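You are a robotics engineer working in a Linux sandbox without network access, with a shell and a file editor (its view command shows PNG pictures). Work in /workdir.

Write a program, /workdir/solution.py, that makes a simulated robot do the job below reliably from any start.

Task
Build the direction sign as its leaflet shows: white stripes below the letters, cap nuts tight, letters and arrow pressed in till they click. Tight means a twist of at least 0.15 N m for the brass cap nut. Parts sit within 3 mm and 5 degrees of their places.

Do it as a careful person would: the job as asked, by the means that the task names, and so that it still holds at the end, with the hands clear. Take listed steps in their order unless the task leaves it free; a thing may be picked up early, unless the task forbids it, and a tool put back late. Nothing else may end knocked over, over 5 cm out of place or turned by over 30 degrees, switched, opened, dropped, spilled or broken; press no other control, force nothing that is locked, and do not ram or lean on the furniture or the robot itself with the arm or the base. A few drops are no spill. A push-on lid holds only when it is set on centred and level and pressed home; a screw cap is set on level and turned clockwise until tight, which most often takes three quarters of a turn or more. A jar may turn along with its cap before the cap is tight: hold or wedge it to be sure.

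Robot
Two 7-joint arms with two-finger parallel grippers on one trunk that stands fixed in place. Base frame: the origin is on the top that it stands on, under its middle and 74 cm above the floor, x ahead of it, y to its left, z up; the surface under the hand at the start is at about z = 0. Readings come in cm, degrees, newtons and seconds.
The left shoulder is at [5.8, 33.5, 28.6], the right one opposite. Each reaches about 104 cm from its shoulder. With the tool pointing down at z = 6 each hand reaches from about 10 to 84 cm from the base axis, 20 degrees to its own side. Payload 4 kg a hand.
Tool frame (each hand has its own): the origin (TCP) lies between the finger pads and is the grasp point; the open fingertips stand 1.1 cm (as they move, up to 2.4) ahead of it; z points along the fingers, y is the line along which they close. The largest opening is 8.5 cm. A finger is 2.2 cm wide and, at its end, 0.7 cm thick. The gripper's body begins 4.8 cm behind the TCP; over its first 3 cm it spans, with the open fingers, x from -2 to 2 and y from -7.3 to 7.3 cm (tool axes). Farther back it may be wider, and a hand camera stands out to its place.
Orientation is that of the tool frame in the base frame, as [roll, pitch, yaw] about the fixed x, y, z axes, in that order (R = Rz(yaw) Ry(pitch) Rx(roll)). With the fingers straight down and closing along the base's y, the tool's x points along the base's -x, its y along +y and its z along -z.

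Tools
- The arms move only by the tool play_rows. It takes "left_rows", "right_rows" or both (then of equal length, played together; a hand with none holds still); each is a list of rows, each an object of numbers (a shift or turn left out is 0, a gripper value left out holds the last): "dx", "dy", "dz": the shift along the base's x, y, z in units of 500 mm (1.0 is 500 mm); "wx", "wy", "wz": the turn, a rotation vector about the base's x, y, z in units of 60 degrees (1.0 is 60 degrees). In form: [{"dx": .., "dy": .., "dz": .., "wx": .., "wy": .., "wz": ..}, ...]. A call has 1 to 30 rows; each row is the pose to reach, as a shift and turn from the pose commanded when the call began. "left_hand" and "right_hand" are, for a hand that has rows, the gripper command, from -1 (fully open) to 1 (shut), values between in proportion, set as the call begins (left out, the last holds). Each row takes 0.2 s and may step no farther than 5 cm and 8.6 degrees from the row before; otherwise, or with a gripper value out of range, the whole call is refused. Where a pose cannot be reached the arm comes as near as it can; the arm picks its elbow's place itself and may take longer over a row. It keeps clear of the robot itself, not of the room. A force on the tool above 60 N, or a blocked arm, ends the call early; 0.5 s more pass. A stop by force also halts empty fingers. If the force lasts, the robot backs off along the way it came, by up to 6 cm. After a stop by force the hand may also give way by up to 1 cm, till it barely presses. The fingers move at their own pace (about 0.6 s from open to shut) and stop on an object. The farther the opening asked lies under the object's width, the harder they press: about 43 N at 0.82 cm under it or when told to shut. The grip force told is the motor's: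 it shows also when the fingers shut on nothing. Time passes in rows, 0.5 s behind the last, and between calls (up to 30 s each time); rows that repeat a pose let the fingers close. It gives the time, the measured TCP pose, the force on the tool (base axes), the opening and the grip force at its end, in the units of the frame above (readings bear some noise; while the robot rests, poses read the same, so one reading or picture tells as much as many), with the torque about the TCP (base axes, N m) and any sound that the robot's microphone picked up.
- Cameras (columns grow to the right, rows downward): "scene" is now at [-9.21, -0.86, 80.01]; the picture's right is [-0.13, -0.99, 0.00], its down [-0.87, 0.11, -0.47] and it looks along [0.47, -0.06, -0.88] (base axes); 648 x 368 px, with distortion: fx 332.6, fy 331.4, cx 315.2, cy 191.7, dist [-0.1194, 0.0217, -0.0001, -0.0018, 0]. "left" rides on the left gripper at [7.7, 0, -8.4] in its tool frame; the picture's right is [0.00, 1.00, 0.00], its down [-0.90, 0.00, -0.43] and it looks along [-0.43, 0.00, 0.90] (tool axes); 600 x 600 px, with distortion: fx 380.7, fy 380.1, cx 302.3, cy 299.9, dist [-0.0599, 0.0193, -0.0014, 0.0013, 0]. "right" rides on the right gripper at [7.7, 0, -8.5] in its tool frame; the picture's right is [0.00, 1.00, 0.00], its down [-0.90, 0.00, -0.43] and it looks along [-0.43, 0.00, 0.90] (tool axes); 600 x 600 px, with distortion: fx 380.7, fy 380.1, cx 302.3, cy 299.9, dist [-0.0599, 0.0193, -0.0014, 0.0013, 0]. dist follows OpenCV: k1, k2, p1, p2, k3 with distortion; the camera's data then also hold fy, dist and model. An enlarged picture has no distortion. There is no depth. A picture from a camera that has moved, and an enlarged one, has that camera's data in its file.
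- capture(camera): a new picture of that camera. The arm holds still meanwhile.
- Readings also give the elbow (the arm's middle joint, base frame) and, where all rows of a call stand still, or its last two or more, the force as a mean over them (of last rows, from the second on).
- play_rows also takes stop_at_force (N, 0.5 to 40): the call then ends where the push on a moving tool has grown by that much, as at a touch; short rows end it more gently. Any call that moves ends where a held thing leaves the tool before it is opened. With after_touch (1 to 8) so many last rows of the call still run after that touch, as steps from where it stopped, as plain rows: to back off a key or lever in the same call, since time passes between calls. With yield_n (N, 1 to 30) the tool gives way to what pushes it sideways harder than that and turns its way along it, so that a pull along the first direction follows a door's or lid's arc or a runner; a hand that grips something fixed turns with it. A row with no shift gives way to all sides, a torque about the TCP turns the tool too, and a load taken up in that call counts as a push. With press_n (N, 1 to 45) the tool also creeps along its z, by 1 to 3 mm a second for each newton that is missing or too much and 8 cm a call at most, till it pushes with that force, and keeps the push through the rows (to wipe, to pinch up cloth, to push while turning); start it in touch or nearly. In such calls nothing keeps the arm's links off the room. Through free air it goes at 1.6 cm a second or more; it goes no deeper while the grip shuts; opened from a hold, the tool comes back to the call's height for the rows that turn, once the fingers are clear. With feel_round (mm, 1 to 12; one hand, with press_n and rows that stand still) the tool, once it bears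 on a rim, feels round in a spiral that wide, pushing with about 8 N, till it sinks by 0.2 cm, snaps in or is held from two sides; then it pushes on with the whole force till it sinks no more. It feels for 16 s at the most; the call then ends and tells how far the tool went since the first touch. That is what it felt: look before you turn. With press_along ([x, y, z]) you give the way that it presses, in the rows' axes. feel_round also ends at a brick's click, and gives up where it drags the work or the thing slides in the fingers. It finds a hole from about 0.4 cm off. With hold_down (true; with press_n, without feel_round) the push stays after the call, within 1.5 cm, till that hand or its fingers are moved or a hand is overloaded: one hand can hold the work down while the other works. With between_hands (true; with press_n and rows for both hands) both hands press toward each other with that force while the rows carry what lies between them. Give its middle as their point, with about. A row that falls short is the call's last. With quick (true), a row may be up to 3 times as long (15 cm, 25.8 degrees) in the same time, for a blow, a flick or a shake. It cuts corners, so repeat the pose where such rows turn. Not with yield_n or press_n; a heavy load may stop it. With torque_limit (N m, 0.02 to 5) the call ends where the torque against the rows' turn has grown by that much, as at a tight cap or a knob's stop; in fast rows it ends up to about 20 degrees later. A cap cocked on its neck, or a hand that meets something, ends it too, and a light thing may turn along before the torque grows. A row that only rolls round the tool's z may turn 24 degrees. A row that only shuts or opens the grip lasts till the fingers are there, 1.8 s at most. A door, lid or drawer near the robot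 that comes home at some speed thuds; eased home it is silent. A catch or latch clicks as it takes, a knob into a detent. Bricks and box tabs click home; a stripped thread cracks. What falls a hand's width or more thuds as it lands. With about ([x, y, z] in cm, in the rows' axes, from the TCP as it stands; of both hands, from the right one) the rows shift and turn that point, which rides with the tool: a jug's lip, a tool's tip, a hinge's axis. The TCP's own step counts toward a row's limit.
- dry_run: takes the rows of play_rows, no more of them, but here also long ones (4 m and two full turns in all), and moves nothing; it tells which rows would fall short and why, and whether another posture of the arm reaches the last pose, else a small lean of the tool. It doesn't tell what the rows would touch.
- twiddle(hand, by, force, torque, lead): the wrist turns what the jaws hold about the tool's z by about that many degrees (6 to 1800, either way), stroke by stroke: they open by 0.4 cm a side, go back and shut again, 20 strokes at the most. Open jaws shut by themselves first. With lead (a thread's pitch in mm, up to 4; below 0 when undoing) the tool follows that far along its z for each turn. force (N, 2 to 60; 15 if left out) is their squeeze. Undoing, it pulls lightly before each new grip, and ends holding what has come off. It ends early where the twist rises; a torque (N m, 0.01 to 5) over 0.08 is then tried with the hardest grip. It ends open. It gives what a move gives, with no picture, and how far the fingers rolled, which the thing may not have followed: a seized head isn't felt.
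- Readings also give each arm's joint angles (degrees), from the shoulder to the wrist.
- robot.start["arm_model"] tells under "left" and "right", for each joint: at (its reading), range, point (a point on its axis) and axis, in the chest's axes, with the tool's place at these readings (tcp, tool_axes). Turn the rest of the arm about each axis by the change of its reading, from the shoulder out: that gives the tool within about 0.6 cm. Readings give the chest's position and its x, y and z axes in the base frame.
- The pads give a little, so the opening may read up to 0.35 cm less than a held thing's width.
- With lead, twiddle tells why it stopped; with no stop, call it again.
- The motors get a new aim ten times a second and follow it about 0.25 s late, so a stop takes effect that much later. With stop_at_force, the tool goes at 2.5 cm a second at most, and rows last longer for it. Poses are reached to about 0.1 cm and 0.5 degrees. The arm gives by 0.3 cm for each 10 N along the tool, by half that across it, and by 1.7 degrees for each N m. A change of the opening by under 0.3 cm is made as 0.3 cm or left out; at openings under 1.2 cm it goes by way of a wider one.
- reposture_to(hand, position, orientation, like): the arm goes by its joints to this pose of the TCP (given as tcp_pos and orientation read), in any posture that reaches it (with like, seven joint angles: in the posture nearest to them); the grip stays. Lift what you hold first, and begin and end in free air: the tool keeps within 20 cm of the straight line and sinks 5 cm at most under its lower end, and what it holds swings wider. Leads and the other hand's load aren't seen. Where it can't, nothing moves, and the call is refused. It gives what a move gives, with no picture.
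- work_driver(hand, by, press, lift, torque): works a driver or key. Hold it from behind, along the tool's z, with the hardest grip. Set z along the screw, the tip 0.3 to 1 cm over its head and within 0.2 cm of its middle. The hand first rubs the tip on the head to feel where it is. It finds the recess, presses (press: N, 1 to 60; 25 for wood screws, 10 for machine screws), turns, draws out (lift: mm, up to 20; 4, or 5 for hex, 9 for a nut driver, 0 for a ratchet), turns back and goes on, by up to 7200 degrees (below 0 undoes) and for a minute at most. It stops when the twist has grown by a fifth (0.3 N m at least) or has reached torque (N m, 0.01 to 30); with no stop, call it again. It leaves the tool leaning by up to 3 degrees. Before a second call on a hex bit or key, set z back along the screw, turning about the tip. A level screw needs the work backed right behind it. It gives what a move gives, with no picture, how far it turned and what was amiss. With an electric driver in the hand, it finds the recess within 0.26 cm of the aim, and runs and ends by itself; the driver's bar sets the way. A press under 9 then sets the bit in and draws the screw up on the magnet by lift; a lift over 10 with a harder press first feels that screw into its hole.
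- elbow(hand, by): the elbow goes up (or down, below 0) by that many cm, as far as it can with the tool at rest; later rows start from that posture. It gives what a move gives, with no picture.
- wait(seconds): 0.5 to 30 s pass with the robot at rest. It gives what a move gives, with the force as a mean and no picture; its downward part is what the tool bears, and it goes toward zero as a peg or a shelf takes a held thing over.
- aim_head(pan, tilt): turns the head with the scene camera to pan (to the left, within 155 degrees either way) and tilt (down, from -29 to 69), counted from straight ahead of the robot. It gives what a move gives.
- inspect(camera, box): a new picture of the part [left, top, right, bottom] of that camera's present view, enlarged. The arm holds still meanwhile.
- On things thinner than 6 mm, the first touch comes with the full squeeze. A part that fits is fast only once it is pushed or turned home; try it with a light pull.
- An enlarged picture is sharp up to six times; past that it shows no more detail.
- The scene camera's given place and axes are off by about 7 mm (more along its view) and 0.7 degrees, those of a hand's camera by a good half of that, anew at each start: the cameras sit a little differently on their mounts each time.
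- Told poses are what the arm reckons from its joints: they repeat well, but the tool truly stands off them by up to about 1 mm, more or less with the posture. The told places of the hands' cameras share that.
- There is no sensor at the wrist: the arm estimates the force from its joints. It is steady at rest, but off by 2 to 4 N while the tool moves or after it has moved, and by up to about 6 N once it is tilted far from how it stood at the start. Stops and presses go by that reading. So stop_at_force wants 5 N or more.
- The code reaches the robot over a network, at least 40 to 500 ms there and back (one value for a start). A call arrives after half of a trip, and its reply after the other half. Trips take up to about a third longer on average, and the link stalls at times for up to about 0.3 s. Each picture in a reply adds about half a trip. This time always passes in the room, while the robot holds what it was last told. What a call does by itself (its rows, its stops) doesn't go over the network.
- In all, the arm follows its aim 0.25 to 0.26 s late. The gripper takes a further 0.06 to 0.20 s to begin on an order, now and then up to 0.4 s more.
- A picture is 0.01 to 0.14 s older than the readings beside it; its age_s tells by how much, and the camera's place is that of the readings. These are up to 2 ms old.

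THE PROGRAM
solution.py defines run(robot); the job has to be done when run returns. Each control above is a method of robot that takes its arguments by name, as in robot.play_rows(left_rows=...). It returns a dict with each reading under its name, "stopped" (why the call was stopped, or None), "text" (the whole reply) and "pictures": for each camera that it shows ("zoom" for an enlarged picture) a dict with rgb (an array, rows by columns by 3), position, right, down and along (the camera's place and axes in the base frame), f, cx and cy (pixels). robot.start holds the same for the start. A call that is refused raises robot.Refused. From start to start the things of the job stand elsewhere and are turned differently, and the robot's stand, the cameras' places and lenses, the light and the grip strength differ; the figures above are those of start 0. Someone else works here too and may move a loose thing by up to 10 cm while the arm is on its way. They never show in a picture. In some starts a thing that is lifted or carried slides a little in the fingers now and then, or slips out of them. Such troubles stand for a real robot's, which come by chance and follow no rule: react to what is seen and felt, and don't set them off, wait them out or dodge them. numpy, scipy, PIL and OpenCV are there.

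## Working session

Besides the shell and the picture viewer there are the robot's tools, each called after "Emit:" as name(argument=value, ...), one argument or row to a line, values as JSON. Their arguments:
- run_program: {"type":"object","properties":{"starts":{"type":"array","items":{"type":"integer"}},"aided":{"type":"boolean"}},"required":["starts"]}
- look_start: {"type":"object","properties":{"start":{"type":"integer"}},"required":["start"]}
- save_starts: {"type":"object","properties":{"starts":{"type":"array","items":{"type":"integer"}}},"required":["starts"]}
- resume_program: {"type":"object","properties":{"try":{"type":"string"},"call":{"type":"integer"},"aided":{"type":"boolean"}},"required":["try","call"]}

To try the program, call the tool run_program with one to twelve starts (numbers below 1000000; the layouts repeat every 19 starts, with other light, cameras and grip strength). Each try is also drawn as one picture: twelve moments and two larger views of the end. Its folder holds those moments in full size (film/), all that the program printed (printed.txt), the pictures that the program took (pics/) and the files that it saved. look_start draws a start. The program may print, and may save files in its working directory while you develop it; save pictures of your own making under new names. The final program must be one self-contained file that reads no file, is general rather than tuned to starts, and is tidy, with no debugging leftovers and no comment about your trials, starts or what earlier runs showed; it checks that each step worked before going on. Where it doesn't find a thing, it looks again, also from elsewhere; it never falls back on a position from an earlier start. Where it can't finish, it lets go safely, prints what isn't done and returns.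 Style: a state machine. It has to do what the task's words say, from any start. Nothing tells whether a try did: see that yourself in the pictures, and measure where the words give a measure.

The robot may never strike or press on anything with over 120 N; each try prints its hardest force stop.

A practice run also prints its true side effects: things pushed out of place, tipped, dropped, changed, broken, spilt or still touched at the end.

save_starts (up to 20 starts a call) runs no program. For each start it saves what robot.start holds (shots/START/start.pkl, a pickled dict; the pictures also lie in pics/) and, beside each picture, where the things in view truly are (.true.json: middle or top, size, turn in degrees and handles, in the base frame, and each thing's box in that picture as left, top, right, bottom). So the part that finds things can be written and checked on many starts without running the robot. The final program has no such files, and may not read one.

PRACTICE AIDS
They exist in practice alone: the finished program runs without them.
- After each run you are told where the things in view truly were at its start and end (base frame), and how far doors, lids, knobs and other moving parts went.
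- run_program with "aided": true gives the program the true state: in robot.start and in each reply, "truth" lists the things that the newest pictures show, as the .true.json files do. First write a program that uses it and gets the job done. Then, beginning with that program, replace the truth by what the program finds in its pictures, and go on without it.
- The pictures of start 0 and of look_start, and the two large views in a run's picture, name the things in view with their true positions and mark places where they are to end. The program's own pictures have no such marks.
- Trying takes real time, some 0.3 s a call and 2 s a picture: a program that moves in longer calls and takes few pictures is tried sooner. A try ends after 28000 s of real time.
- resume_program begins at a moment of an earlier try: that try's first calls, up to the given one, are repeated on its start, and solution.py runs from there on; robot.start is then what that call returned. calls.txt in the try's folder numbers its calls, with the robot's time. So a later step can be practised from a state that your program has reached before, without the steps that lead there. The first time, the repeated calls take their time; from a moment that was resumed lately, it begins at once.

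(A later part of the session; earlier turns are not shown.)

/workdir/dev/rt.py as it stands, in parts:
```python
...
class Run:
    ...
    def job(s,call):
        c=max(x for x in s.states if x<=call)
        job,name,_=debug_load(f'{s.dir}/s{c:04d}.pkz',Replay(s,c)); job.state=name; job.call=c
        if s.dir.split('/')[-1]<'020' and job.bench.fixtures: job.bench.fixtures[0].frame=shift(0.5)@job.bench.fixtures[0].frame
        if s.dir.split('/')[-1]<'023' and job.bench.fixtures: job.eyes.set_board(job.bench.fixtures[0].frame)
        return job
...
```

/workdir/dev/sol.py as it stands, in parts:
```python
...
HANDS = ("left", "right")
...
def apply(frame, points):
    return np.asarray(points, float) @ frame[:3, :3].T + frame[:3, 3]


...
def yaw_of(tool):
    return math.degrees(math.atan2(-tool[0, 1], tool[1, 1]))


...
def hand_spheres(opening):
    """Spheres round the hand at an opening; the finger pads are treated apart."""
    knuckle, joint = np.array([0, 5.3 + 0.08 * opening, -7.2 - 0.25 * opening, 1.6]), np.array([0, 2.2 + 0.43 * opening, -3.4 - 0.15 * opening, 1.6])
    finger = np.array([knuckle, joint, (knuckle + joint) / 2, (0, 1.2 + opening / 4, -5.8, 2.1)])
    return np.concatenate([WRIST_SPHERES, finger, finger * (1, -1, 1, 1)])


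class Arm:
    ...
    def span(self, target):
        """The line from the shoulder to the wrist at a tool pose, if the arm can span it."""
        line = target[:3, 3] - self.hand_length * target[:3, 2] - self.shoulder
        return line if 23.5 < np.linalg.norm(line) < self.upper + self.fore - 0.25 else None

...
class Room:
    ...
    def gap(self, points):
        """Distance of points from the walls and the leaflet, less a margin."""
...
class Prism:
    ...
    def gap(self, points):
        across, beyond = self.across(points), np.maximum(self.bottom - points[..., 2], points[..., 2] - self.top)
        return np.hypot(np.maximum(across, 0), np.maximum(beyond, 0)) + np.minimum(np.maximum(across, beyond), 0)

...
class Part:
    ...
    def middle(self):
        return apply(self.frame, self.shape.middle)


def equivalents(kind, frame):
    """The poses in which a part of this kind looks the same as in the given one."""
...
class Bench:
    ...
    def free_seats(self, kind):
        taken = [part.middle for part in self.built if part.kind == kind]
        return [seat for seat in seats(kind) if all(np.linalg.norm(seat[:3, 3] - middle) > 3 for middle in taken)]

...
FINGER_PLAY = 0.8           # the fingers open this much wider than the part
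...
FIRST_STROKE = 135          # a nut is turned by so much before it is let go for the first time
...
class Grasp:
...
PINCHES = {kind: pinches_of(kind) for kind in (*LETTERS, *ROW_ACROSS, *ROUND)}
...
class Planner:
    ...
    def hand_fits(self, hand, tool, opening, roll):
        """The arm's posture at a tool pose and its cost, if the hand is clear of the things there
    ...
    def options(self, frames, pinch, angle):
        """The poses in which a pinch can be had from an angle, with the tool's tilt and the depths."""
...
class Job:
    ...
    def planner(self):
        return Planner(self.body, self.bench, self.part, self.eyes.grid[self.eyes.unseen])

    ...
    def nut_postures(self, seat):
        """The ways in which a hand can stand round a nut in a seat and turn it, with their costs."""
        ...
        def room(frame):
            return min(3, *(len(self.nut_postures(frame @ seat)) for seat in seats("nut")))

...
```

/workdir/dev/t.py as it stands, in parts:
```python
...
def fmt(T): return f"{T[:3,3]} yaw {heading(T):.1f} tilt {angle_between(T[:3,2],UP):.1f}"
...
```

```bash
cd /workdir && cat src/30_body.py
```

```text
# ---------------------------------------------------------------- the room

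LEAFLET_WIDTH, LEAFLET_TOP = 42.0, (13.9, 26.2)        # its top edge is so far behind and above its foot
TRAVEL_FLOOR = 5.4          # fingertips and loads travel above this height, clear of studs and nuts
DRAWN_IN = np.array([0, 8, 0, 118, 0, 54, 0.0])        # a posture with the hand close to the shoulder
ARM_GIVE = 0.037            # cm for each newton along the tool


class Trouble(Exception):
    """A step did not work."""


class NoWay(Trouble):
    """The arm has not moved, as it finds no way to where it should go."""


class Room:
    """What the arms have to keep away from, as far as it has been seen."""

    def __init__(self):
        self.table = None       # lowest and highest x and y; walls stand at the far and the right edge
        self.leaflet = None     # frame in the middle of its foot, x pointing away from the reader

    def on_table(self, points, margin=0.0):
        low, high = self.table
        return ((points[..., :2] > low + margin) & (points[..., :2] < high - margin)).all(axis=-1)

    def gap(self, points):
        """Distance of points from the walls and the leaflet, less a margin."""
        gaps = np.full(points.shape[:-1], 100.0)
        if self.table is not None:
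            low, high = self.table
            gaps = np.minimum(high[0] - points[..., 0], points[..., 1] - low[1]) - 2.0
        if self.leaflet is not None:
            x, y, z = np.moveaxis(apply(inverse(self.leaflet), points), -1, 0)
            sine, cosine = unit(LEAFLET_TOP)
            front = np.maximum(z * sine - x * cosine, z - LEAFLET_TOP[1] - 1)
            beside = np.abs(y) - LEAFLET_WIDTH / 2
            outside = np.hypot(np.maximum(front, 0), np.maximum(beside, 0))
            gaps = np.minimum(gaps, outside + np.minimum(np.maximum(front, beside), 0) - 0.8)
        return gaps


# ---------------------------------------------------------------- moving

def sphere_gaps(centres, radii, others):
    spans = np.linalg.norm(centres[:, :, None] - others[..., None, :, :3], axis=-1)
    return (spans - radii[:, None] - others[..., None, :, 3]).min(axis=(1, 2))


def subdivide(start, poses, step=4.8):
    """Poses from start through the given ones, no farther apart than a row may be."""
    rows = []
    for target in poses:
        offset, twist = target[:3, 3] - start[:3, 3], turn_vector(target[:3, :3] @ start[:3, :3].T)
        count = max(1, math.ceil(max(np.linalg.norm(offset) / step, np.linalg.norm(twist) / 8.3)))
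        rows += [pose(start[:3, 3] + offset * k / count, turn(twist * k / count) @ start[:3, :3])
                 for k in range(1, count + 1)]
        start = target
    return rows


class Body:
    """The robot: its readings, safe movements and pictures. One arm works while the other is parked."""

    def __init__(self, robot):
        self.robot = robot
        self.reading = robot.start
        self.tools = {hand: tool_pose(robot.start, hand) for hand in HANDS}
        self.aims = dict(self.tools)        # the commanded poses, which rows refer to
        self.arms = {hand: Arm(hand, robot.start) for hand in HANDS}
        self.room = Room()
        self.parked = set()
        self.clicks = 0
        self.random = np.random.default_rng(0)
        self.cameras = {name: Camera(name, robot.start) for name in ("scene",) + HANDS}

    def tool(self, hand):
        return self.tools[hand]

    def posture(self, hand):
        return np.array(self.reading[hand + "_joint angles"])

    def opening(self, hand):
        return self.reading[hand + "_gripper_width"]

    def force(self, hand):
        return np.array(self.reading[hand + "_force"])

    def arm_error(self, hand):
        return self.cameras[hand].arm_error(self.arms[hand].levers(self.posture(hand)))

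    def call(self, control, **arguments):
        try:
            self.reading = getattr(self.robot, control)(**arguments)
        except self.robot.Refused as refusal:
            raise NoWay(f"{control} was refused: {refusal}")
        self.tools = {hand: self.arm_error(hand) @ tool_pose(self.reading, hand) for hand in HANDS}
        self.clicks += any(sound in str(self.reading.get("heard")) for sound in ("snap", "click"))
        if "hand" in arguments:
            self.aims[arguments["hand"]] = self.tools[arguments["hand"]]
        return self.reading

    def aim_head(self, pan, tilt):
        if np.abs(np.subtract(self.reading["head pan, tilt"], (pan, tilt))).max() > 0.5:
            self.call("aim_head", pan=pan, tilt=tilt)

    def parking(self, hand):
        return np.array([0, -25, 0, 75, 0, 108, np.clip(self.posture(hand)[6], -130, 130)], float)

    def clearance(self, hand, postures, floor=None, other_parked=True, opening=None):
        """For each posture, the room left to the table, the furniture and the robot itself."""
        arm = self.arms[hand]
        other = HANDS[hand == "left"]
        opening = self.opening(hand) if opening is None else opening
        centres, radii = arm.spheres(postures, opening)
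        tools = arm.chain(postures)[2]
        others, other_radii = self.arms[other].spheres(
            self.parking(other) if other_parked and other not in self.parked else self.posture(other))
        robot = np.concatenate([MAST_SPHERES, self.arms[other].foot_spheres, np.c_[others[0], other_radii]])
        upper_arm = np.concatenate([centres[:, :4], np.broadcast_to(radii[:4, None], (len(centres), 4, 1))], axis=2)
        links, hand_end = len(LINK_SPHERES), len(radii) - len(arm.load)
        gaps = [(self.room.gap(centres) - radii)[:, 1:].min(axis=1),
                *(self.room.gap(apply_each(tools, (0, side * (opening / 2 + 0.4), finger_reach(opening)))) - 0.5 for side in (-1, 1)),
                (centres[:, :hand_end, 2] - radii[:hand_end]).min(axis=1),
                (centres[:, 1:links, 2] - radii[1:links]).min(axis=1) - TRAVEL_FLOOR,
                sphere_gaps(centres[:, 1:], radii[1:], robot) - 1.0,
                sphere_gaps(centres[:, links - 2:], radii[links - 2:], arm.foot_spheres) - 1.0,
                sphere_gaps(centres[:, links - 1:], radii[links - 1:], upper_arm) - 1.0]
        if floor is not None:
            tips = apply_each(tools, (0, 0, 2.5))[:, 2]
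            gaps += [tips - floor, (centres[:, links:, 2] - np.minimum(radii[links:], 1.5)).min(axis=1) - floor]
        return np.min(gaps, axis=0)

    def postures(self, hand, poses, floor=None, opening=None):
        """The postures at the first pose from which the hand gets to all of them, with their costs, the best first."""
        arm = self.arms[hand]
        postures, swivels = arm.postures_for(poses[0])
        costs, reached = np.abs(swivels) / 25, np.ones(len(postures), bool)
        later = postures
        for target in poses:
            if not reached.any():
                return []
            later, there = arm.settle(later, target)
            clearance, room = self.clearance(hand, later, floor, opening=opening), arm.limit_room(later)
            floor = None
            reached &= there & (clearance > 0) & (room > 2)
            strain = np.maximum(12 - room, 0) / 4 + np.maximum(20 - later[:, 5], 0) / 10
            costs += (strain + np.maximum(1.5 - clearance, 0) / 2) / len(poses)
        return [(postures[k], costs[k]) for k in np.argsort(costs) if reached[k]]

    def reach(self, hand, poses, floor=None, opening=None):
        return next(iter(self.postures(hand, poses, floor, opening)), (None, math.inf))

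    def play(self, hand, poses, opening=None, **options):
        """Plays tool poses as rows; returns why it stopped early, if it did."""
        for first in range(0, len(poses), 30):
            start, error, rows = self.aims[hand], self.arm_error(hand), []
            for target in poses[first:first + 30]:
                offset = (target[:3, 3] - start[:3, 3]) / 50
                twist = turn_vector(target[:3, :3] @ start[:3, :3].T) / 60
                rows.append(dict(zip(("dx", "dy", "dz", "wx", "wy", "wz"), map(float, (*offset, *twist)))))
            if opening is not None:
                options[hand + "_hand"] = float(np.clip(1 - 2 * opening / FULL_OPENING, -1, 1))
            stopped = self.call("play_rows", **{hand + "_rows": rows}, **options)["stopped"]
            target = self.arm_error(hand) @ inverse(error) @ target
            lag = twist_between(target, self.tool(hand))
            if "press_n" in options:
                self.aims[hand] = pose(-ARM_GIVE * self.force(hand)[2] * UP) @ self.tool(hand)
            elif stopped or np.linalg.norm(lag[:3]) > 2.5:
                self.aims[hand] = self.tool(hand)
            else:
                self.aims[hand] = twisted(target, 0.3 * lag)
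            if stopped:
                return stopped
        return None

    def grip(self, hand, opening, rows=3):
        self.play(hand, [self.aims[hand]] * rows, opening)
        return self.opening(hand)

    def rest(self, hand):
        self.play(hand, [self.aims[hand]] * 2)

    def line(self, hand, *poses, step=4.0, opening=None, **options):
        """Moves straight through the poses; returns why it stopped early, if it did."""
        return self.play(hand, subdivide(self.aims[hand], poses, step), opening, **options)

    def move(self, hand, *poses, step=4.0, opening=None):
        """Moves straight through the poses, which have to be reached."""
        stopped = self.line(hand, *poses, step=step, opening=opening)
        if not stopped and distance(self.tool(hand), poses[-1]) > 0.4:
            self.aims[hand] = self.tool(hand)
            stopped = self.line(hand, poses[-1], step=step)
        if stopped or distance(self.tool(hand), poses[-1]) > 0.6:
            raise Trouble(f"the {hand} hand fell short of its pose: {stopped or 'out of reach'}")

    def trim(self, hand, target, within=0.04):
        """Takes out what is left sideways between the tool and a pose that it has nearly reached."""
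        for _ in range(4):
            left = (target - self.tool(hand))[:2, 3]
            DEBUG("trim", left.round(3), level=2)
            if np.linalg.norm(left) < within:
                break
            self.play(hand, [shift(*0.6 * left) @ self.aims[hand]] * 2)
            self.aims[hand] = target

    def can_follow(self, hand, poses, floor=None):
        postures = self.arms[hand].follow(self.posture(hand), subdivide(self.tool(hand), poses))
        return postures is not None and postures[:, 5].min() > 0 and self.clearance(hand, postures, floor, False).min() > 0

    def reposture(self, hand, posture, splits=3):
        """Goes to a posture by the joints; in shorter steps, if the robot refuses the whole one."""
        target = self.arms[hand].chain(posture)[2][0]
        angles = Rotation.from_matrix(target[:3, :3]).as_euler("xyz", degrees=True)
        try:
            reply = self.call("reposture_to", hand=hand, position=target[:3, 3].tolist(),
                              orientation=angles.tolist(), like=posture.tolist())
        except NoWay:
            DEBUG("refused", splits, self.posture(hand).round(), posture.round())
            if not splits:
                raise
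            self.reposture(hand, (self.posture(hand) + posture) / 2, splits - 1)
            return self.reposture(hand, posture, splits - 1)
        if reply["stopped"]:
            raise Trouble(f"the {hand} arm was stopped: {reply['stopped']}")

    @staticmethod
    def between(first, second, step=3.0):
        return np.linspace(first, second, 2 + int(np.abs(second - first).max() / step))

    def joint_path(self, hand, goal):
        """Postures to pass on a clear way to the goal posture."""
        start = self.posture(hand)
        least = min(0.0, *(self.clearance(hand, np.array([start, goal]), TRAVEL_FLOOR, False) - 0.1))

        def clear(first, second):
            return self.clearance(hand, self.between(first, second), TRAVEL_FLOOR, False).min() > least

        if clear(start, goal):
            return [goal]
        raised = np.array([0, -8, 0, -4, 0, 12, 0.0])
        own = np.array([1, 0, 0, 0, 0, 0, 1])
        vias = [(start + goal) / 2 + k * raised for k in (0.5, 1, 2)]
        for end in (start, goal, (start + goal) / 2):
            vias += [end + k * raised for k in (0.5, 1.5)] + [own * end + DRAWN_IN + k * raised for k in (0, 1.5)]
        for _ in range(60):
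            middle = start + (goal - start) * self.random.uniform(size=7)
            vias.append(middle + self.random.uniform(0, 2.5) * raised + self.random.normal(size=7) * (20, 6, 15, 8, 10, 6, 25))
        vias = np.array(vias)
        vias = vias[(self.arms[hand].limit_room(vias) > 3) & (self.clearance(hand, vias, TRAVEL_FLOOR, False) > 0.5)]
        lengths = np.linalg.norm(vias - start, axis=1) + np.linalg.norm(vias - goal, axis=1)
        leaving, arriving = [], []
        for via in vias[np.argsort(lengths)]:
            leaves, arrives = clear(start, via), clear(via, goal)
            if leaves and arrives:
                return [via, goal]
            leaving += [via] * bool(leaves)
            arriving += [via] * bool(arrives)
        for first in leaving[:8]:
            for second in arriving[:8]:
                if clear(first, second):
                    return [first, second, goal]
        raise NoWay(f"there is no clear way for the {hand} arm")

    def go_to_posture(self, hand, goal, opening=None):
        """Follows a clear joint path: by rows where the arm keeps to it by itself, else by its joints."""
        arm = self.arms[hand]
        for via in self.joint_path(hand, goal):
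            tools = arm.chain(self.between(self.posture(hand), via, 0.5))[2]
            poses = [self.tool(hand)]
            for tool, ahead in zip(tools, tools[1:]):
                if distance(poses[-1], ahead) > 4.7 or np.linalg.norm(turn_vector(inverse(poses[-1]) @ ahead)) > 8.2:
                    poses.append(tool)
            start, *poses = poses + [tools[-1]]
            planned = self.clearance(hand, self.between(self.posture(hand), via), None, False).min()
            postures = arm.follow(self.posture(hand), poses)
            if (postures is not None and arm.limit_room(postures).min() > min(8, arm.limit_room(self.posture(hand)))
                    and (np.abs(postures[-1] - via) < (35, 35, 35, 35, 60, 35, 60)).all() and postures[:, 5].min() > 0
                    and self.clearance(hand, postures, None, False).min() > min(planned - 0.2, 3.0)):
                stopped = self.line(hand, *poses, step=4.8, opening=opening)
                DEBUG("rows", hand, len(poses), "want", via.round(), "pred", postures[-1].round(), "got", self.posture(hand).round(), level=2)
                if stopped:
                    passed = np.argmin([distance(tool, self.tool(hand)) for tool in poses])
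                    self.line(hand, *([start] + poses)[passed::-1][:2])
                    raise Trouble(f"the {hand} arm was stopped: {stopped}")
                if distance(self.tool(hand), poses[-1]) < 0.5:
                    continue
            DEBUG("reposture", hand, self.posture(hand).round(), via.round())
            self.reposture(hand, via)

    def raised(self, hand, tool):
        """The lowest pose straight above this one at which the hand and its load may travel."""
        spheres = np.concatenate([hand_spheres(self.opening(hand)), self.arms[hand].load, [(0, 0, 2.5, 0)]])
        lowest = (apply(tool, spheres[:, :3])[:, 2] - np.minimum(spheres[:, 3], 1.5)).min()
        return tool if lowest > TRAVEL_FLOOR else shift(z=TRAVEL_FLOOR + 0.5 - lowest) @ tool

    def rise(self, hand):
        above = self.raised(hand, self.tool(hand))
        if distance(above, self.tool(hand)) > 0.1:
            self.move(hand, above, step=2.5)

    def park(self, hand):
        if hand not in self.parked:
            self.rise(hand)
            try:
                self.go_to_posture(hand, self.parking(hand))
            except NoWay:
                self.go_to_posture(hand, self.posture(hand) * (1, 0, 0, 0, 0, 0, 1) + DRAWN_IN)
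                self.go_to_posture(hand, self.parking(hand))
            self.parked.add(hand)

    def travel(self, hand, target, then=(), opening=None):
        """Goes to a pose in free air, in a posture from which the poses in `then` can be reached."""
        self.park(HANDS[hand == "left"])
        self.parked.discard(hand)
        self.rise(hand)
        if opening is not None and opening < self.opening(hand) - 1:
            self.grip(hand, opening, 1)
        above = self.raised(hand, target)
        poses = [above, target, *then]
        near = distance(self.tool(hand), above) < 15
        if not (near and self.can_follow(hand, poses) and self.can_follow(hand, [above], TRAVEL_FLOOR - 0.5)):
            self.take_up_posture(hand, poses, opening)
        self.move(hand, above, target, opening=opening)

    def take_up_posture(self, hand, poses, opening):
        """Goes to the first of the poses in one of the postures that reach them all."""
        for posture, _ in self.postures(hand, poses)[:4]:
            with contextlib.suppress(NoWay):
                self.go_to_posture(hand, posture, opening)
                if not self.can_follow(hand, poses):
                    self.reposture(hand, posture)
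                return
        raise NoWay(f"the {hand} hand cannot get to its pose")

    def picture(self, name, box=None):
        """A picture, or an enlarged part of it, with what the robot and the leaflet cover in it."""
        if box is None:
            data = self.robot.capture(camera=name)["pictures"][name]
        else:
            data = self.robot.inspect(camera=name, box=[int(v) for v in box])["pictures"]["zoom"]
        picture = Picture(self.cameras[name], data)
        if name in HANDS:
            picture.levers = self.arms[name].levers(self.posture(name))
            self.tools[name] = self.arm_error(name) @ picture.told @ inverse(picture.camera.mount)
        return self.covered(picture)

    def foreseen(self, hand, tool, posture):
        """A stand-in for the picture that a hand camera would take with the other arm parked."""
        picture = copy.copy(self.cameras[hand].first)
        picture.told = tool @ self.cameras[hand].mount
        other = HANDS[hand == "left"]
        return self.covered(picture, {hand: posture, other: self.parking(other)}, tool)

    def covered(self, picture, postures=None, tool=None):
        picture.cover, spheres = [], [MAST_SPHERES[MAST_SPHERES[:, 2] < 70]]
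        for hand, arm in self.arms.items():
            posture = postures[hand] if postures else self.posture(hand)
            spheres += [arm.foot_spheres, arm.outline_spheres(posture, hand != picture.camera.name)]
        picture.spheres = np.concatenate(spheres)
        if self.room.leaflet is not None:
            picture.cover.append((SHAPES["leaflet"], self.room.leaflet @ spin(x=90)))
        if picture.camera.name in HANDS:
            tool = self.tool(picture.camera.name) if tool is None else tool
            opening = self.opening(picture.camera.name)
            picture.cover += [(SHAPES["finger"], tool @ spin(z=side) @ shift(0, opening / 2, finger_reach(opening)))
                              for side in (0, 180)] + [(SHAPES["palm"], tool)]
        return picture

    def view_of(self, hand, point, radius):
        """An enlarged picture of the ball round a point, from where the hand camera is."""
        return self.picture(hand, self.cameras[hand].box_round(self.tool(hand), point, radius))

    def viewpoint(self, hand, point, away, yaw, tilt=0.0):
        """The tool pose from which the hand camera has a point clear of the fingers, so far away."""
        tool = pointing_down((0, 0, 0), yaw, tilt)
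        return pose(point - apply(self.cameras[hand].on(tool), away * unit((0, -0.2, 1)))) @ tool
```

```bash
cd /workdir && grep -E 'room|plan nut.*final' runs/024_start34/log.txt | sed 's/  */ /g' | cut -c1-170 | uniq | head -20; echo; grep -E ' room|plan nut.*final|TROUBLE' runs/024_start20/log.txt | sed 's/  */ /g' | cut -c1-170 | head -30; cat dev/rt.py; cat dev/q36.py
```

```text
[95 178s] == make_room left cpu 12
[95 178s] room 3 inf None None
[259 426s] plan nut [ 19.8 -15.8 0.6] left final [ 32.2 -13.7 3.5] 0 cost 0.2 grasp 2.19 0 0.0 0.45 0.83
[263 437s] plan nut [ 19.7 -15.7 0.6] left final [ 32.2 -13.7 3.5] 0 cost 0.2 grasp 2.19 0 0.0 0.45 0.83
[280 458s] plan nut [ 46.1 -71.4 0.6] right final [ 37.7 -39.2 3.7] 0 cost 0.3 grasp 2.19 0 0.0 0.45 0.83
[284 473s] plan nut [ 46. -71.2 0.6] right final [ 37.7 -39.2 3.7] 0 cost 0.3 grasp 2.19 0 0.0 0.45 0.83
[400 707s] plan nut [36. -4. 0.5] right final [ 32.3 -13.9 3.6] 0 cost 0.2 grasp 2.19 0 0.0 0.4 0.83
[405 719s] plan nut [36.2 -3.8 0.6] left final [ 32.3 -13.9 3.6] 0 cost 0.2 grasp 2.19 0 0.0 0.45 0.83
[480 889s] plan nut [ 19.6 -58.1 0.6] right final [ 41.2 -15. 3.6] 0 cost 1.2 grasp 2.19 0 0.0 0.45 0.83
[482 894s] plan nut [ 19.5 -58.1 0.6] right final [ 41.2 -15. 3.6] 0 cost 1.3 grasp 2.19 0 0.0 0.45 0.83

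[94 213s] room 0 -15.0 right [4.691 0.287 0. ]
[280 552s] plan nut [ 36.8 -45.6 0.6] right final [ 44.5 -35.5 3.6] 0 cost 0.3 grasp 2.19 0 0.0 0.45 0.83
[282 558s] plan nut [ 36.8 -45.6 0.6] right final [ 44.5 -35.5 3.6] 0 cost 0.3 grasp 2.19 0 0.0 0.45 0.83
[349 713s] plan nut [ 38.3 -69.2 0.6] right final [ 47.2 -26.9 3.6] 0 cost 0.4 grasp 2.19 0 0.0 0.45 0.83
[352 721s] plan nut [ 38.3 -69.1 0.6] right final [ 47.2 -26.9 3.6] 0 cost 0.4 grasp 2.19 0 0.0 0.45 0.83
[438 918s] plan nut [36. -4. 0.6] left final [ 24. -19.4 3.6] 0 cost 0.2 grasp 2.19 0 0.0 0.45 0.83
[443 934s] plan nut [36. -4.1 0.6] left final [ 24. -19.4 3.6] 0 cost 0.2 grasp 2.19 0 0.0 0.45 0.83
[468 978s] TROUBLE there is no room to turn the nut [ 23.8 -19.5 6.3] 2.16
[480 1001s] TROUBLE there is no room to turn the nut [ 23.8 -19.5 6.3] 2.16
[492 1025s] TROUBLE there is no room to turn the nut [ 23.9 -19.5 6.3] 2.16
[504 1048s] TROUBLE there is no room to turn the nut [ 23.8 -19.5 6.4] 2.16
[544 1122s] plan nut [36.1 -4. 0.6] left final [ 20.8 -27.8 3.6] 0 cost 0.3 grasp 2.19 0 0.0 0.45 0.83
[549 1135s] plan nut [36.1 -4. 0.6] left final [ 20.8 -27.8 3.6] 0 cost 0.3 grasp 2.19 0 0.0 0.45 0.83
from t import *
import sol, glob, os
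class Run:
    def __init__(s,name):
        s.dir='/workdir/runs/'+name
        s.calls=[l.split() for l in open(s.dir+'/calls.txt')]
        pc=[int(c[0]) for c in s.calls if c[-1] in('capture','inspect')]
        fs=[f for f in sorted(glob.glob(s.dir+'/pics/*.png'),key=lambda f:int(os.path.basename(f).split('_')[0])) if not os.path.basename(f).startswith('000')]
        s.replies={}
        if os.path.exists(s.dir+'/replies.pkl'):
            with open(s.dir+'/replies.pkl','rb') as f:
                while True:
                    try: c,n,k,r=pickle.load(f); s.replies[c]=(n,k,r)
                    except EOFError: break
            pc=[c for c,(n,k,r) in s.replies.items() if n in('capture','inspect')]
            fs=fs[-len(pc):]
        s.files=dict(zip(pc,fs))
        s.states=sorted(int(os.path.basename(f)[1:5]) for f in glob.glob(s.dir+'/s*.pkz'))
    def job(s,call):
        c=max(x for x in s.states if x<=call)
        job,name,_=debug_load(f'{s.dir}/s{c:04d}.pkz',Replay(s,c)); job.state=name; job.call=c
        if s.dir.split('/')[-1]<'020' and job.bench.fixtures: job.bench.fixtures[0].frame=shift(0.5)@job.bench.fixtures[0].frame
        if s.dir.split('/')[-1]<'023' and job.bench.fixtures: job.eyes.set_board(job.bench.fixtures[0].frame)
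        return job
    def data(s,call):
        f=s.files[call]
        if s.replies: d=dict(next(iter(s.replies[call][2]['pictures'].values())))
        else: d=json.load(open(f[:-4]+'.json'))
        d['rgb']=cv2.imread(f)[:,:,::-1]; return d
    def reading(s,call):
        return next(s.replies[c][2] for c in range(call,0,-1) if 'clock' in s.replies.get(c,(0,0,{}))[2] and 'left_tcp_pos' in s.replies[c][2])
    def pic(s,job,call,cam=None):
        b=job.body
        if s.replies: cam=s.replies[call][1]['camera']; b.reading=s.reading(call)
        p=Picture(b.cameras[cam],s.data(call))
        if cam in HANDS: p.levers=b.arms[cam].levers(b.posture(cam)); b.tools[cam]=b.arm_error(cam)@p.told@inverse(p.camera.mount)
        return b.covered(p)
class Replay:
    class Refused(Exception): pass
    def __init__(s,run,call): s.run,s.at=run,call
    def __getattr__(s,name):
        def g(**k):
            s.at+=1; n,k0,r=s.run.replies[s.at]; assert n==name,(s.at,n,name); sol.DEBUG_STATE['calls']=s.at
            if n in('capture','inspect'): r=dict(r,pictures={next(iter(r['pictures'])):s.run.data(s.at)})
            return r
        return g
from rt import *
import sys
# why is there no grasp?
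r=Run(sys.argv[1]); job=r.job(int(sys.argv[2])); P=job.planner(); part=job.part
print(job.state,part.kind,fmt(part.frame),[(q.kind,q.middle.round(1),round(q.worth,2)) for q in job.bench.loose if np.linalg.norm(q.middle-part.middle)<9])
print('board',fmt(job.bench.fixtures[0].frame),'plate',fmt(job.bench.plate.frame))
starts=equivalents(part.kind,part.frame)
for k,pinch in enumerate(PINCHES[part.kind]):
    for angle in pinch.angles:
        for frame,tilt,depths,key in P.options(starts,pinch,angle):
            g=max((Grasp(pinch,angle,o,d,0) for o,d in depths.items()),key=lambda g:g.quality)
            out=[]
            for hand in HANDS:
                for fl in (0,1):
                    t=frame@g.tool@spin(z=180*fl); sp=hand_spheres(g.width+FINGER_PLAY)
                    out.append('span' if job.body.arms[hand].span(t) is None else 'gap' if (P.gap(apply(t,sp[:,:3]))-sp[:,3]).min()<.2 else round(P.hand_fits(hand,t,g.width+FINGER_PLAY,0)[1],1))
            print(k,angle,'tilt',round(tilt),(frame@g.tool)[:3,2].round(2),'depth',round(g.depth,2),'q',round(g.quality,2),out)
```

```bash
cd /workdir && cat src/20_arm.py src/50_bench.py
```

```text
# ---------------------------------------------------------------- the arms

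# Spheres (x, y, z, radius) round the wrist, the gripper's body and the camera, in the tool frame.
WRIST_SPHERES = [(0, 0, -24, 4.5), (0, 0, -19, 4.5), (0, 0, -15, 4.3), (0, 0, -11, 4.0), (0, 0, -7, 2.8), (5.6, 2.5, -15, 2.3),
                 (5.6, -2.5, -15, 2.3), (8.2, 0, -10.5, 2.2), (-4.4, 0, -9.6, 1.7), (-4.4, 0, -11.5, 1.7)]
# Spheres along the links: (joint from, joint to, fraction, radius).
LINK_SPHERES = np.array([
    (1, 3, 0.0, 6.5), (1, 3, 0.2, 5.0), (1, 3, 0.4, 4.8), (1, 3, 0.6, 4.8), (1, 3, 0.8, 5.0),
    (3, 5, 0.0, 6.5), (3, 5, 0.25, 4.8), (3, 5, 0.5, 4.2), (3, 5, 0.75, 4.2), (3, 5, 1.0, 5.2)])
MAST_SPHERES = np.array(
    [(0, 0, 0, 5.2), (0, 0, 2.5, 5.0), (0, 0, 6, 3.6), (-5, 0, 9, 4.0), (-10, 0, 82, 8.0)]
    + [(x, y, 9.5, 1.5) for x in (6.1, 4.4, 2.7) for y in (-1.4, 0, 1.4)]
    + [(2.3 - 0.265 * z, 0, z, 2.5) for z in range(9, 76, 3)], float)
FINGER_WIDTH, FINGER_THICKNESS, FULL_OPENING = 2.2, 0.7, 8.52


def finger_reach(opening):
    """How far the fingertips stand ahead of the TCP."""
    return math.sqrt(5.715 ** 2 - (opening / 2 - 0.55) ** 2) - 3.28


def hand_spheres(opening):
    """Spheres round the hand at an opening; the finger pads are treated apart."""
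    knuckle, joint = np.array([0, 5.3 + 0.08 * opening, -7.2 - 0.25 * opening, 1.6]), np.array([0, 2.2 + 0.43 * opening, -3.4 - 0.15 * opening, 1.6])
    finger = np.array([knuckle, joint, (knuckle + joint) / 2, (0, 1.2 + opening / 4, -5.8, 2.1)])
    return np.concatenate([WRIST_SPHERES, finger, finger * (1, -1, 1, 1)])


class Arm:
    """Kinematics of one arm; the methods take many postures at once."""

    def __init__(self, name, start):
        model = start["arm_model"][name]
        chest = pose(start["chest position"], np.array(start["chest axes"]).T)
        self.name = name
        self.at = np.array(model["at"])
        self.limits = np.array(model["range"])
        self.points = apply(chest, model["point"])
        self.axes = unit(np.array(model["axis"]) @ chest[:3, :3].T)
        self.tool = chest @ pose(model["tcp"], Rotation.from_matrix(np.array(model["tool_axes"]).T).as_matrix())
        points, axes, tool = (value[0] for value in self.chain(np.zeros(7)))
        self.signs = np.sign(axes[:, 1] + axes[:, 2])
        self.shoulder = np.array([points[0, 0], points[0, 1], points[1, 2]])
        self.upper, self.fore = points[3, 2] - points[1, 2], points[5, 2] - points[3, 2]
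        self.hand_length = tool[2, 3] - points[5, 2]
        self.foot_spheres = np.array([(*self.shoulder[:2], z, 4.8) for z in range(0, 25, 4)])
        self.load = np.zeros((0, 4))

    def chain(self, postures):
        """Joint points, joint axes and tool poses."""
        postures = np.atleast_2d(postures)
        count = len(postures)
        turns = Rotation.from_rotvec(((postures - self.at)[..., None] * self.axes).reshape(-1, 3), degrees=True)
        turns = turns.as_matrix().reshape(count, 7, 3, 3)
        frame = np.tile(np.eye(4), (count, 1, 1))
        step = frame.copy()
        points, axes = np.empty((count, 7, 3)), np.empty((count, 7, 3))
        for j in range(7):
            points[:, j] = frame[:, :3, :3] @ self.points[j] + frame[:, :3, 3]
            axes[:, j] = frame[:, :3, :3] @ self.axes[j]
            step[:, :3, :3] = turns[:, j]
            step[:, :3, 3] = self.points[j] - turns[:, j] @ self.points[j]
            frame = frame @ step
        return points, axes, frame @ self.tool

    def levers(self, posture):
        """For each joint, the matrix that gives how a point on the hand moves for each degree."""
        points, axes, _ = (value[0] for value in self.chain(posture))
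        levers = np.zeros((7, 4, 4))
        levers[:, :3, :3], levers[:, :3, 3] = np.cross(np.eye(3), axes[:, None]), np.cross(points, axes)
        return np.radians(levers)

    def spheres(self, postures, opening=FULL_OPENING):
        """Centres (postures x spheres x 3) and radii of the spheres round the links, hand and load."""
        points, _, tools = self.chain(postures)
        first, second = points[:, LINK_SPHERES[:, 0].astype(int)], points[:, LINK_SPHERES[:, 1].astype(int)]
        links = first + (second - first) * LINK_SPHERES[:, 2, None]
        carried = np.concatenate([hand_spheres(opening), self.load])
        hand = carried[:, :3] @ tools[:, :3, :3].transpose(0, 2, 1) + tools[:, None, :3, 3]
        return np.concatenate([links, hand], axis=1), np.r_[LINK_SPHERES[:, 3], carried[:, 3]]

    def outline_spheres(self, posture, with_hand):
        """Spheres close enough together to tell what the arm hides."""
        centres, radii = self.spheres(posture)
        spheres, links = np.c_[centres[0], radii], len(LINK_SPHERES)
        halfway = (spheres[:links - 1] + spheres[1:links]) / 2
        return np.concatenate([spheres[:None if with_hand else links], halfway])

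    def settle(self, postures, target):
        """Newton steps from the postures to the tool pose; also tells which of them got there."""
        postures = np.array(np.atleast_2d(postures), float)
        for step in range(7):
            points, axes, tools = self.chain(postures)
            twist = np.radians(turn_vector(target[:3, :3] @ tools[:, :3, :3].transpose(0, 2, 1)))
            error = np.c_[target[:3, 3] - tools[:, :3, 3], 30 * twist]
            reached = np.abs(error).max(axis=1) < 0.03
            if reached.all() or step == 6:
                break
            jacobian = np.concatenate([np.cross(axes, tools[:, None, :3, 3] - points), 30 * axes], axis=2)
            normal = jacobian.transpose(0, 2, 1) @ jacobian + 0.05 * np.eye(6)
            postures += np.clip(np.degrees((jacobian @ np.linalg.solve(normal, error[..., None]))[..., 0]), -20, 20)
        return postures, reached

    def follow(self, posture, poses):
        """The postures that the arm will take along a row of tool poses, or None where it cannot."""
        postures = []
        for target in poses:
            (posture,), (reached,) = self.settle(posture, target)
            if not reached or self.limit_room(posture) < 1.5:
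                return None
            postures.append(posture)
        return np.array(postures)

    def limit_room(self, postures):
        return np.minimum(postures - self.limits[:, 0], self.limits[:, 1] - postures).min(axis=-1)

    def span(self, target):
        """The line from the shoulder to the wrist at a tool pose, if the arm can span it."""
        line = target[:3, 3] - self.hand_length * target[:3, 2] - self.shoulder
        return line if 23.5 < np.linalg.norm(line) < self.upper + self.fore - 0.25 else None

    def postures_for(self, target):
        """Postures that reach a tool pose, with the elbow's swivel from its highest place."""
        line = self.span(target)
        if line is None:
            return np.zeros((0, 7)), np.zeros(0)
        line, span = unit(line), np.linalg.norm(line)
        swivels = np.array([0, 12, -12, 25, -25, 40, -40, 55, -55, 70, -70], float)
        up = unit(np.array([0, 0, 1.0]) - line[2] * line)
        out = np.cos(np.radians(swivels))[:, None] * up + np.sin(np.radians(swivels))[:, None] * np.cross(line, up)
        rise = math.acos((self.upper ** 2 + span ** 2 - self.fore ** 2) / (2 * self.upper * span))
        bend = 180 - math.degrees(math.acos((self.upper ** 2 + self.fore ** 2 - span ** 2) / (2 * self.upper * self.fore)))
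        upper, hinge = math.cos(rise) * line + math.sin(rise) * out, np.cross(out, line)
        elbow = np.stack([np.cross(hinge, upper), hinge, upper], axis=2)
        wrist = (elbow @ turn((0, bend, 0))).transpose(0, 2, 1) @ target[:3, :3] @ turn((0, 0, 180))
        guesses = np.c_[self.euler(elbow), np.full(len(swivels), bend), self.euler(wrist)]
        behind = np.abs(guesses[:, 2]) > 95
        guesses[behind, :3] = guesses[behind, :3] * (1, -1, 1) + (180, 0, 180)
        postures, reached = self.settle((guesses * self.signs + 180) % 360 - 180, target)
        keep = reached & (self.limit_room(postures) > 2)
        return postures[keep], swivels[keep]

    @staticmethod
    def euler(matrices):
        """Angles about z, y, z."""
        return np.degrees(np.c_[np.arctan2(matrices[:, 1, 2], matrices[:, 0, 2]),
                                np.arccos(np.clip(matrices[:, 2, 2], -1, 1)),
                                np.arctan2(matrices[:, 2, 1], -matrices[:, 2, 0])])


# ---------------------------------------------------------------- what lies on the table

ROUND = ("barrel", "nut")
KIT = {"barrel": 4, "nut": 4, **dict.fromkeys(LETTERS, 1)}
ORDER = ("barrel", "green", "blue", "nut", "I", "E", "X", "T", "W", "C", "arrow")
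SLAT_LEVEL = PLATE_TOP + BARREL_HEIGHT


def seats(kind):
    """Where parts of this kind belong, relative to the plate."""
    if kind in ROUND:
        return [shift(*stud, PLATE_TOP if kind == "barrel" else SLAT_LEVEL + SLAT_THICKNESS) for stud in STUDS]
    if kind in ROW_ACROSS:
        return [shift(0, ROW_ACROSS[kind], SLAT_LEVEL)]
    colour, place = LETTERS[kind][:2]
    return [seats(colour)[0] @ shift(place, 0, SLAT_THICKNESS)]


def entry_depth(kind):
    """How far above its seat a part meets its studs or holes."""
    return PIN_LENGTH if kind in LETTERS else STUD_TOP - seats(kind)[0][2, 3]


def release_height(kind):
    """How far above its seat a part is let go."""
    return 0.4 if kind == "I" else 0.15 if kind in LETTERS else 0.0


def in_place(kind, off):
    """Whether a part that is so far off its seat is on its studs or in its holes."""
    return np.linalg.norm(off[:2, 3]) < 0.25 and -0.4 < off[2, 3] < (0.85 if kind == "nut" else 0.5) and angle_between(off[:3, 2], UP) < 6


class Part:
    def __init__(self, kind, frame, worth=1.0):
        self.kind, self.shape, self.frame = kind, SHAPES[kind], frame
        self.worth = worth      # how well the picture matched
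        self.failures = 0

    @property
    def middle(self):
        return apply(self.frame, self.shape.middle)


def equivalents(kind, frame):
    """The poses in which a part of this kind looks the same as in the given one."""
    if kind in ("X", "I"):
        return [frame, frame @ spin(z=180)]
    if kind not in ROUND:
        return [frame]
    axis = frame[:3, 2]
    level = unit(np.cross(UP, axis)) if abs(axis[2]) < 0.98 else unit(np.cross(axis, (1, 0, 0)))
    frame = pose(frame[:3, 3], np.c_[np.cross(level, axis), level, axis])
    frames = [frame @ spin(z=angle) for angle in range(0, 360, 30)]
    if kind == "barrel":
        frames += [other @ shift(z=BARREL_HEIGHT) @ spin(y=180) for other in frames]
    return frames


def turned_over(kind, frame, angle=180):
    """The pose in which a letter has the same outline, but another side up."""
    middle = pose(SHAPES[kind].middle)
    return frame @ middle @ (spin(x=angle) if kind in ("E", "C", "arrow") else spin(y=angle)) @ inverse(middle)


def on_edge(kind, frame):
    """Whether a letter stands on one of its narrow sides."""
    return kind in LETTERS and kind != "I" and abs(frame[2, 2]) < 0.7


def look_alikes(kind, frame):
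    """The poses that a part's pose may have been mistaken for."""
    if kind in ROUND:
        spot = shift(*apply(frame, SHAPES[kind].middle) - (0, 0, 0.9))
        return [spot @ spin(z=yaw) @ way for way in LYING[kind][0] + LYING[kind][2]
                for yaw in range(0, 1 if abs(way[2, 2]) > 0.5 else 180 if kind == "barrel" else 360, 30)]
    return [way for angle in ((90, 180, 270) if kind == "I" else (180,) * (kind in LETTERS))
            for way in stable_near(kind, turned_over(kind, frame, angle))]


def resting(shape, down):
    """The pose on the table, over the origin, in which a direction of the shape points down."""
    axis = np.cross(down, -UP) if abs(down[2]) < 0.9999 else np.array([0, 1.0, 0])
    frame = spin(*unit(axis) * angle_between(down, -UP)) @ shift(*-shape.middle)
    return shift(z=-apply(frame, shape.corners)[:, 2].min()) @ frame


def lying_poses(kind):
    """The ways that a part can lie: the usual, the leaning and the rare ones."""
    shape = SHAPES[kind]
    if kind in ROUND:
        return [resting(shape, -UP)], [], [resting(shape, down) for down in ((1, 0, 0), UP)[:1 + (kind == "nut")]]
    hull, weight = ConvexHull(shape.corners).equations, shape.filling.mean(axis=0)
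    downs = [-UP]
    for plane in hull:
        foot = weight - (plane[:3] @ weight + plane[3]) * plane[:3]
        if (hull[:, :3] @ foot + hull[:, 3]).max() < 0.005 and all(angle_between(plane[:3], down) > 8 for down in downs):
            downs.append(plane[:3])
    usual = [abs(down[0]) > 0.9 if kind == "I" else down[2] < -0.9 for down in downs]
    upright = np.array([1.0, 0, 0]) if kind == "I" else -UP
    leaning = [turn(upright * lean) @ turn((0, 27, 0)) @ upright for lean in range(0, 360, 45)]
    return ([resting(shape, down) for down, often in zip(downs, usual) if often], [resting(shape, down) for down in leaning],
            [resting(shape, down) for down, often in zip(downs, usual) if not often])


LYING = {kind: lying_poses(kind) for kind in KIT}


class Bench:
    """The things on the table, as far as they have been seen."""

    def __init__(self):
        self.fixtures = []      # the wooden board and the slats' rests
        self.plate = None
        self.loose = []
        self.built = []         # the parts on the plate; their frames are relative to it

    def fitted(self):
        """The built parts where they now are."""
        return [Part(part.kind, self.plate.frame @ part.frame) for part in self.built]

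    def studs(self):
        return [Part("stud", self.plate.frame @ shift(*stud)) for stud in STUDS] if self.plate else []

    def sign(self):
        """Shapes and poses of the plate and of what is built on it."""
        return [(part.shape, part.frame) for part in [self.plate] + self.fitted()] if self.plate else []

    def whole_sign(self):
        """The plate and what is built on it as one shape."""
        return Shape(*self.plate.shape.prisms, *(part.shape.prisms[0].moved(part.frame[:3, 3]) for part in self.built))

    def of_kind(self, kind):
        return [part for part in self.loose if part.kind == kind]

    def free_seats(self, kind):
        taken = [part.middle for part in self.built if part.kind == kind]
        return [seat for seat in seats(kind) if all(np.linalg.norm(seat[:3, 3] - middle) > 3 for middle in taken)]

    def seat_of(self, part):
        """The free seat that a loose part is in, or None."""
        for seat in self.free_seats(part.kind):
            for frame in equivalents(part.kind, part.frame):
                off = inverse(self.plate.frame @ seat) @ frame
                if in_place(part.kind, off) and abs(heading(off)) < 20:
                    return seat
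        return None

    def to_do(self):
        return [kind for kind in ORDER if self.free_seats(kind)]

    def wanted(self):
        """The kinds of small parts that are not built in yet, with their numbers."""
        left = {kind: count - sum(part.kind == kind for part in self.built) for kind, count in KIT.items()}
        return {kind: count for kind, count in left.items() if count}

    def things(self, without=None):
        return [(part.shape, part.frame) for part in self.fixtures + self.loose if part is not without] + self.sign()

    def gap(self, points, without=None, matters=3.0):
        """Distance of points from the table and the things on it, right as far as it matters."""
        gaps = points[..., 2].copy()
        middle = points.reshape(-1, 3).mean(axis=0)
        spread = np.linalg.norm(points - middle, axis=-1).max()
        for shape, frame in self.things(without):
            back = inverse(frame)
            if box_gap(apply(back, middle), shape.low, shape.high) < spread + matters:
                gaps = np.minimum(gaps, shape.gap(apply(back, points)))
        return gaps
```

```bash
cd /workdir/dev && cat > q45.py <<'E'
from rt import *
import sys
r=Run(sys.argv[1]); job=r.job(int(sys.argv[2])); b=job.body
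print(job.state,'plate',fmt(job.bench.plate.frame),'leaflet',fmt(b.room.leaflet))
for seat in job.bench.free_seats('nut'):
    g=job.bench.plate.frame@seat
    print('seat',g[:3,3].round(1),[(round(c,1),h,round(yaw_of(t))) for c,h,t in job.nut_postures(g)])
    if job.part:
        P=job.planner(); pinch=PINCHES['nut'][0]
        for frame,tilt,depths,key in P.options(equivalents('nut',g),pinch,0):
            gr=Grasp(pinch,0,0,round(depths[0],2),0); out=[]
            for hand in HANDS:
                t=frame@gr.tool; sp=hand_spheres(gr.width+FINGER_PLAY)
                out.append('span' if b.arms[hand].span(t) is None else 'gap' if (P.gap(apply(t,sp[:,:3]))-sp[:,3]).min()<.2 else round(P.hand_fits(hand,t,gr.width+FINGER_PLAY,FIRST_STROKE)[1],1))
            print('  yaw',round(yaw_of(t)),'depth',round(depths[0],2),'q',round(gr.quality,2),out)
print([(q.kind,q.middle.round(1),round(q.worth,2)) for q in job.bench.loose])
E
python3 q45.py 024_start34 571; W=230 ./L 024_start20 455 482 | head -60
```

```text
take plate [ 35.015 -26.376  -0.095] yaw -97.9 tilt 0.4 leaflet [ 48.2   -26.549   0.   ] yaw -1.5 tilt 0.0
seat [ 28.8 -37.8   3.4] [(4.5, 'right', 0), (4.5, 'right', 30), (5.1, 'right', 60), (5.1, 'right', 90), (5.1, 'right', 120), (5.1, 'right', 150), (5.1, 'right', 180), (4.5, 'right', -150), (4.5, 'right', -120), (4.5, 'right', -90), (4.5, 'right', -60), (4.5, 'right', -30)]
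  yaw 0 depth 0.45 q 0.83 ['span', inf]
  yaw 30 depth 0.45 q 0.83 ['span', inf]
  yaw 60 depth 0.45 q 0.83 ['span', inf]
  yaw 90 depth 0.45 q 0.83 ['span', inf]
  yaw 120 depth 0.45 q 0.83 ['span', inf]
  yaw 150 depth 0.45 q 0.83 ['span', inf]
  yaw 180 depth 0.45 q 0.83 ['span', inf]
  yaw -150 depth 0.45 q 0.83 ['span', inf]
  yaw -120 depth 0.45 q 0.83 ['span', inf]
  yaw -90 depth 0.45 q 0.83 ['span', inf]
  yaw -60 depth 0.45 q 0.83 ['span', inf]
  yaw -30 depth 0.45 q 0.83 ['span', inf]
[('W', array([10.8, -2.5,  1.3]), 0.63), ('C', array([46.3, 23.9,  1.3]), 0.74), ('X', array([52.3, 16.5,  1.5]), 0.61), ('T', array([50.6,  4. ,  2. ]), 0.77), ('E', array([26.3, 25.3,  1.4]), 0.73), ('arrow', array([19.2, -9.1,  1.4]), 0.82), ('I', array([19.9,  9.6,  0.6]), 0.65), ('nut', array([36. , -4.1,  0.6]), 0.92)]
[456 954s] in hand nut [-0.003 0.002 -0.012 -0.006 -0.11 -0.001] 0.93 opening 2.16
[457 954s] plate [ 34.195 -27.494 0.041] -17.71 [ 0.005 0.01 0.018 0.023 -0.069 -0.009] 0.73 0.82
[457 954s] seat stud [-0.031 -0.043 0. 0.001 -0.001 0. ] 0.82
[457 954s] == insert nut left cpu 77
[462 962s] over the seat [-0.001 0.101 0.026 0.061 0.34 -0.024] [1.4 1.5 0. ]
[463 964s] > play_rows ['stopped in row 6 (left hand): touch']
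[463 964s] inserted nut height 0.624 [2.2 0.2 1.1] [-0.006 0.029 0. 0.262 0.04 0.074]
[463 964s] == start_thread nut left cpu 77
[464 969s] == tighten nut left cpu 77
[468 978s] TROUBLE there is no room to turn the nut [ 23.8 -19.5 6.3] 2.16
[468 978s] == recover nut left cpu 77
[470 982s] == check nut left cpu 77
[471 982s] seated nut [-0.045 -0.036 0.616 0.16 -0.097 -0.06 ] 0.88 [ 34.144 -27.503 0.04 ] -17.74
[471 982s] == return_to_nut nut left cpu 77
[475 991s] seated nut [-0.037 -0.028 0.52 0.055 -0.089 0.003] 0.89 [ 34.125 -27.524 0.039] -17.6
[476 994s] == tighten nut left cpu 78
[480 1001s] TROUBLE there is no room to turn the nut [ 23.8 -19.5 6.3] 2.16
[480 1001s] == recover nut left cpu 78
[482 1004s] == check nut left cpu 78
```

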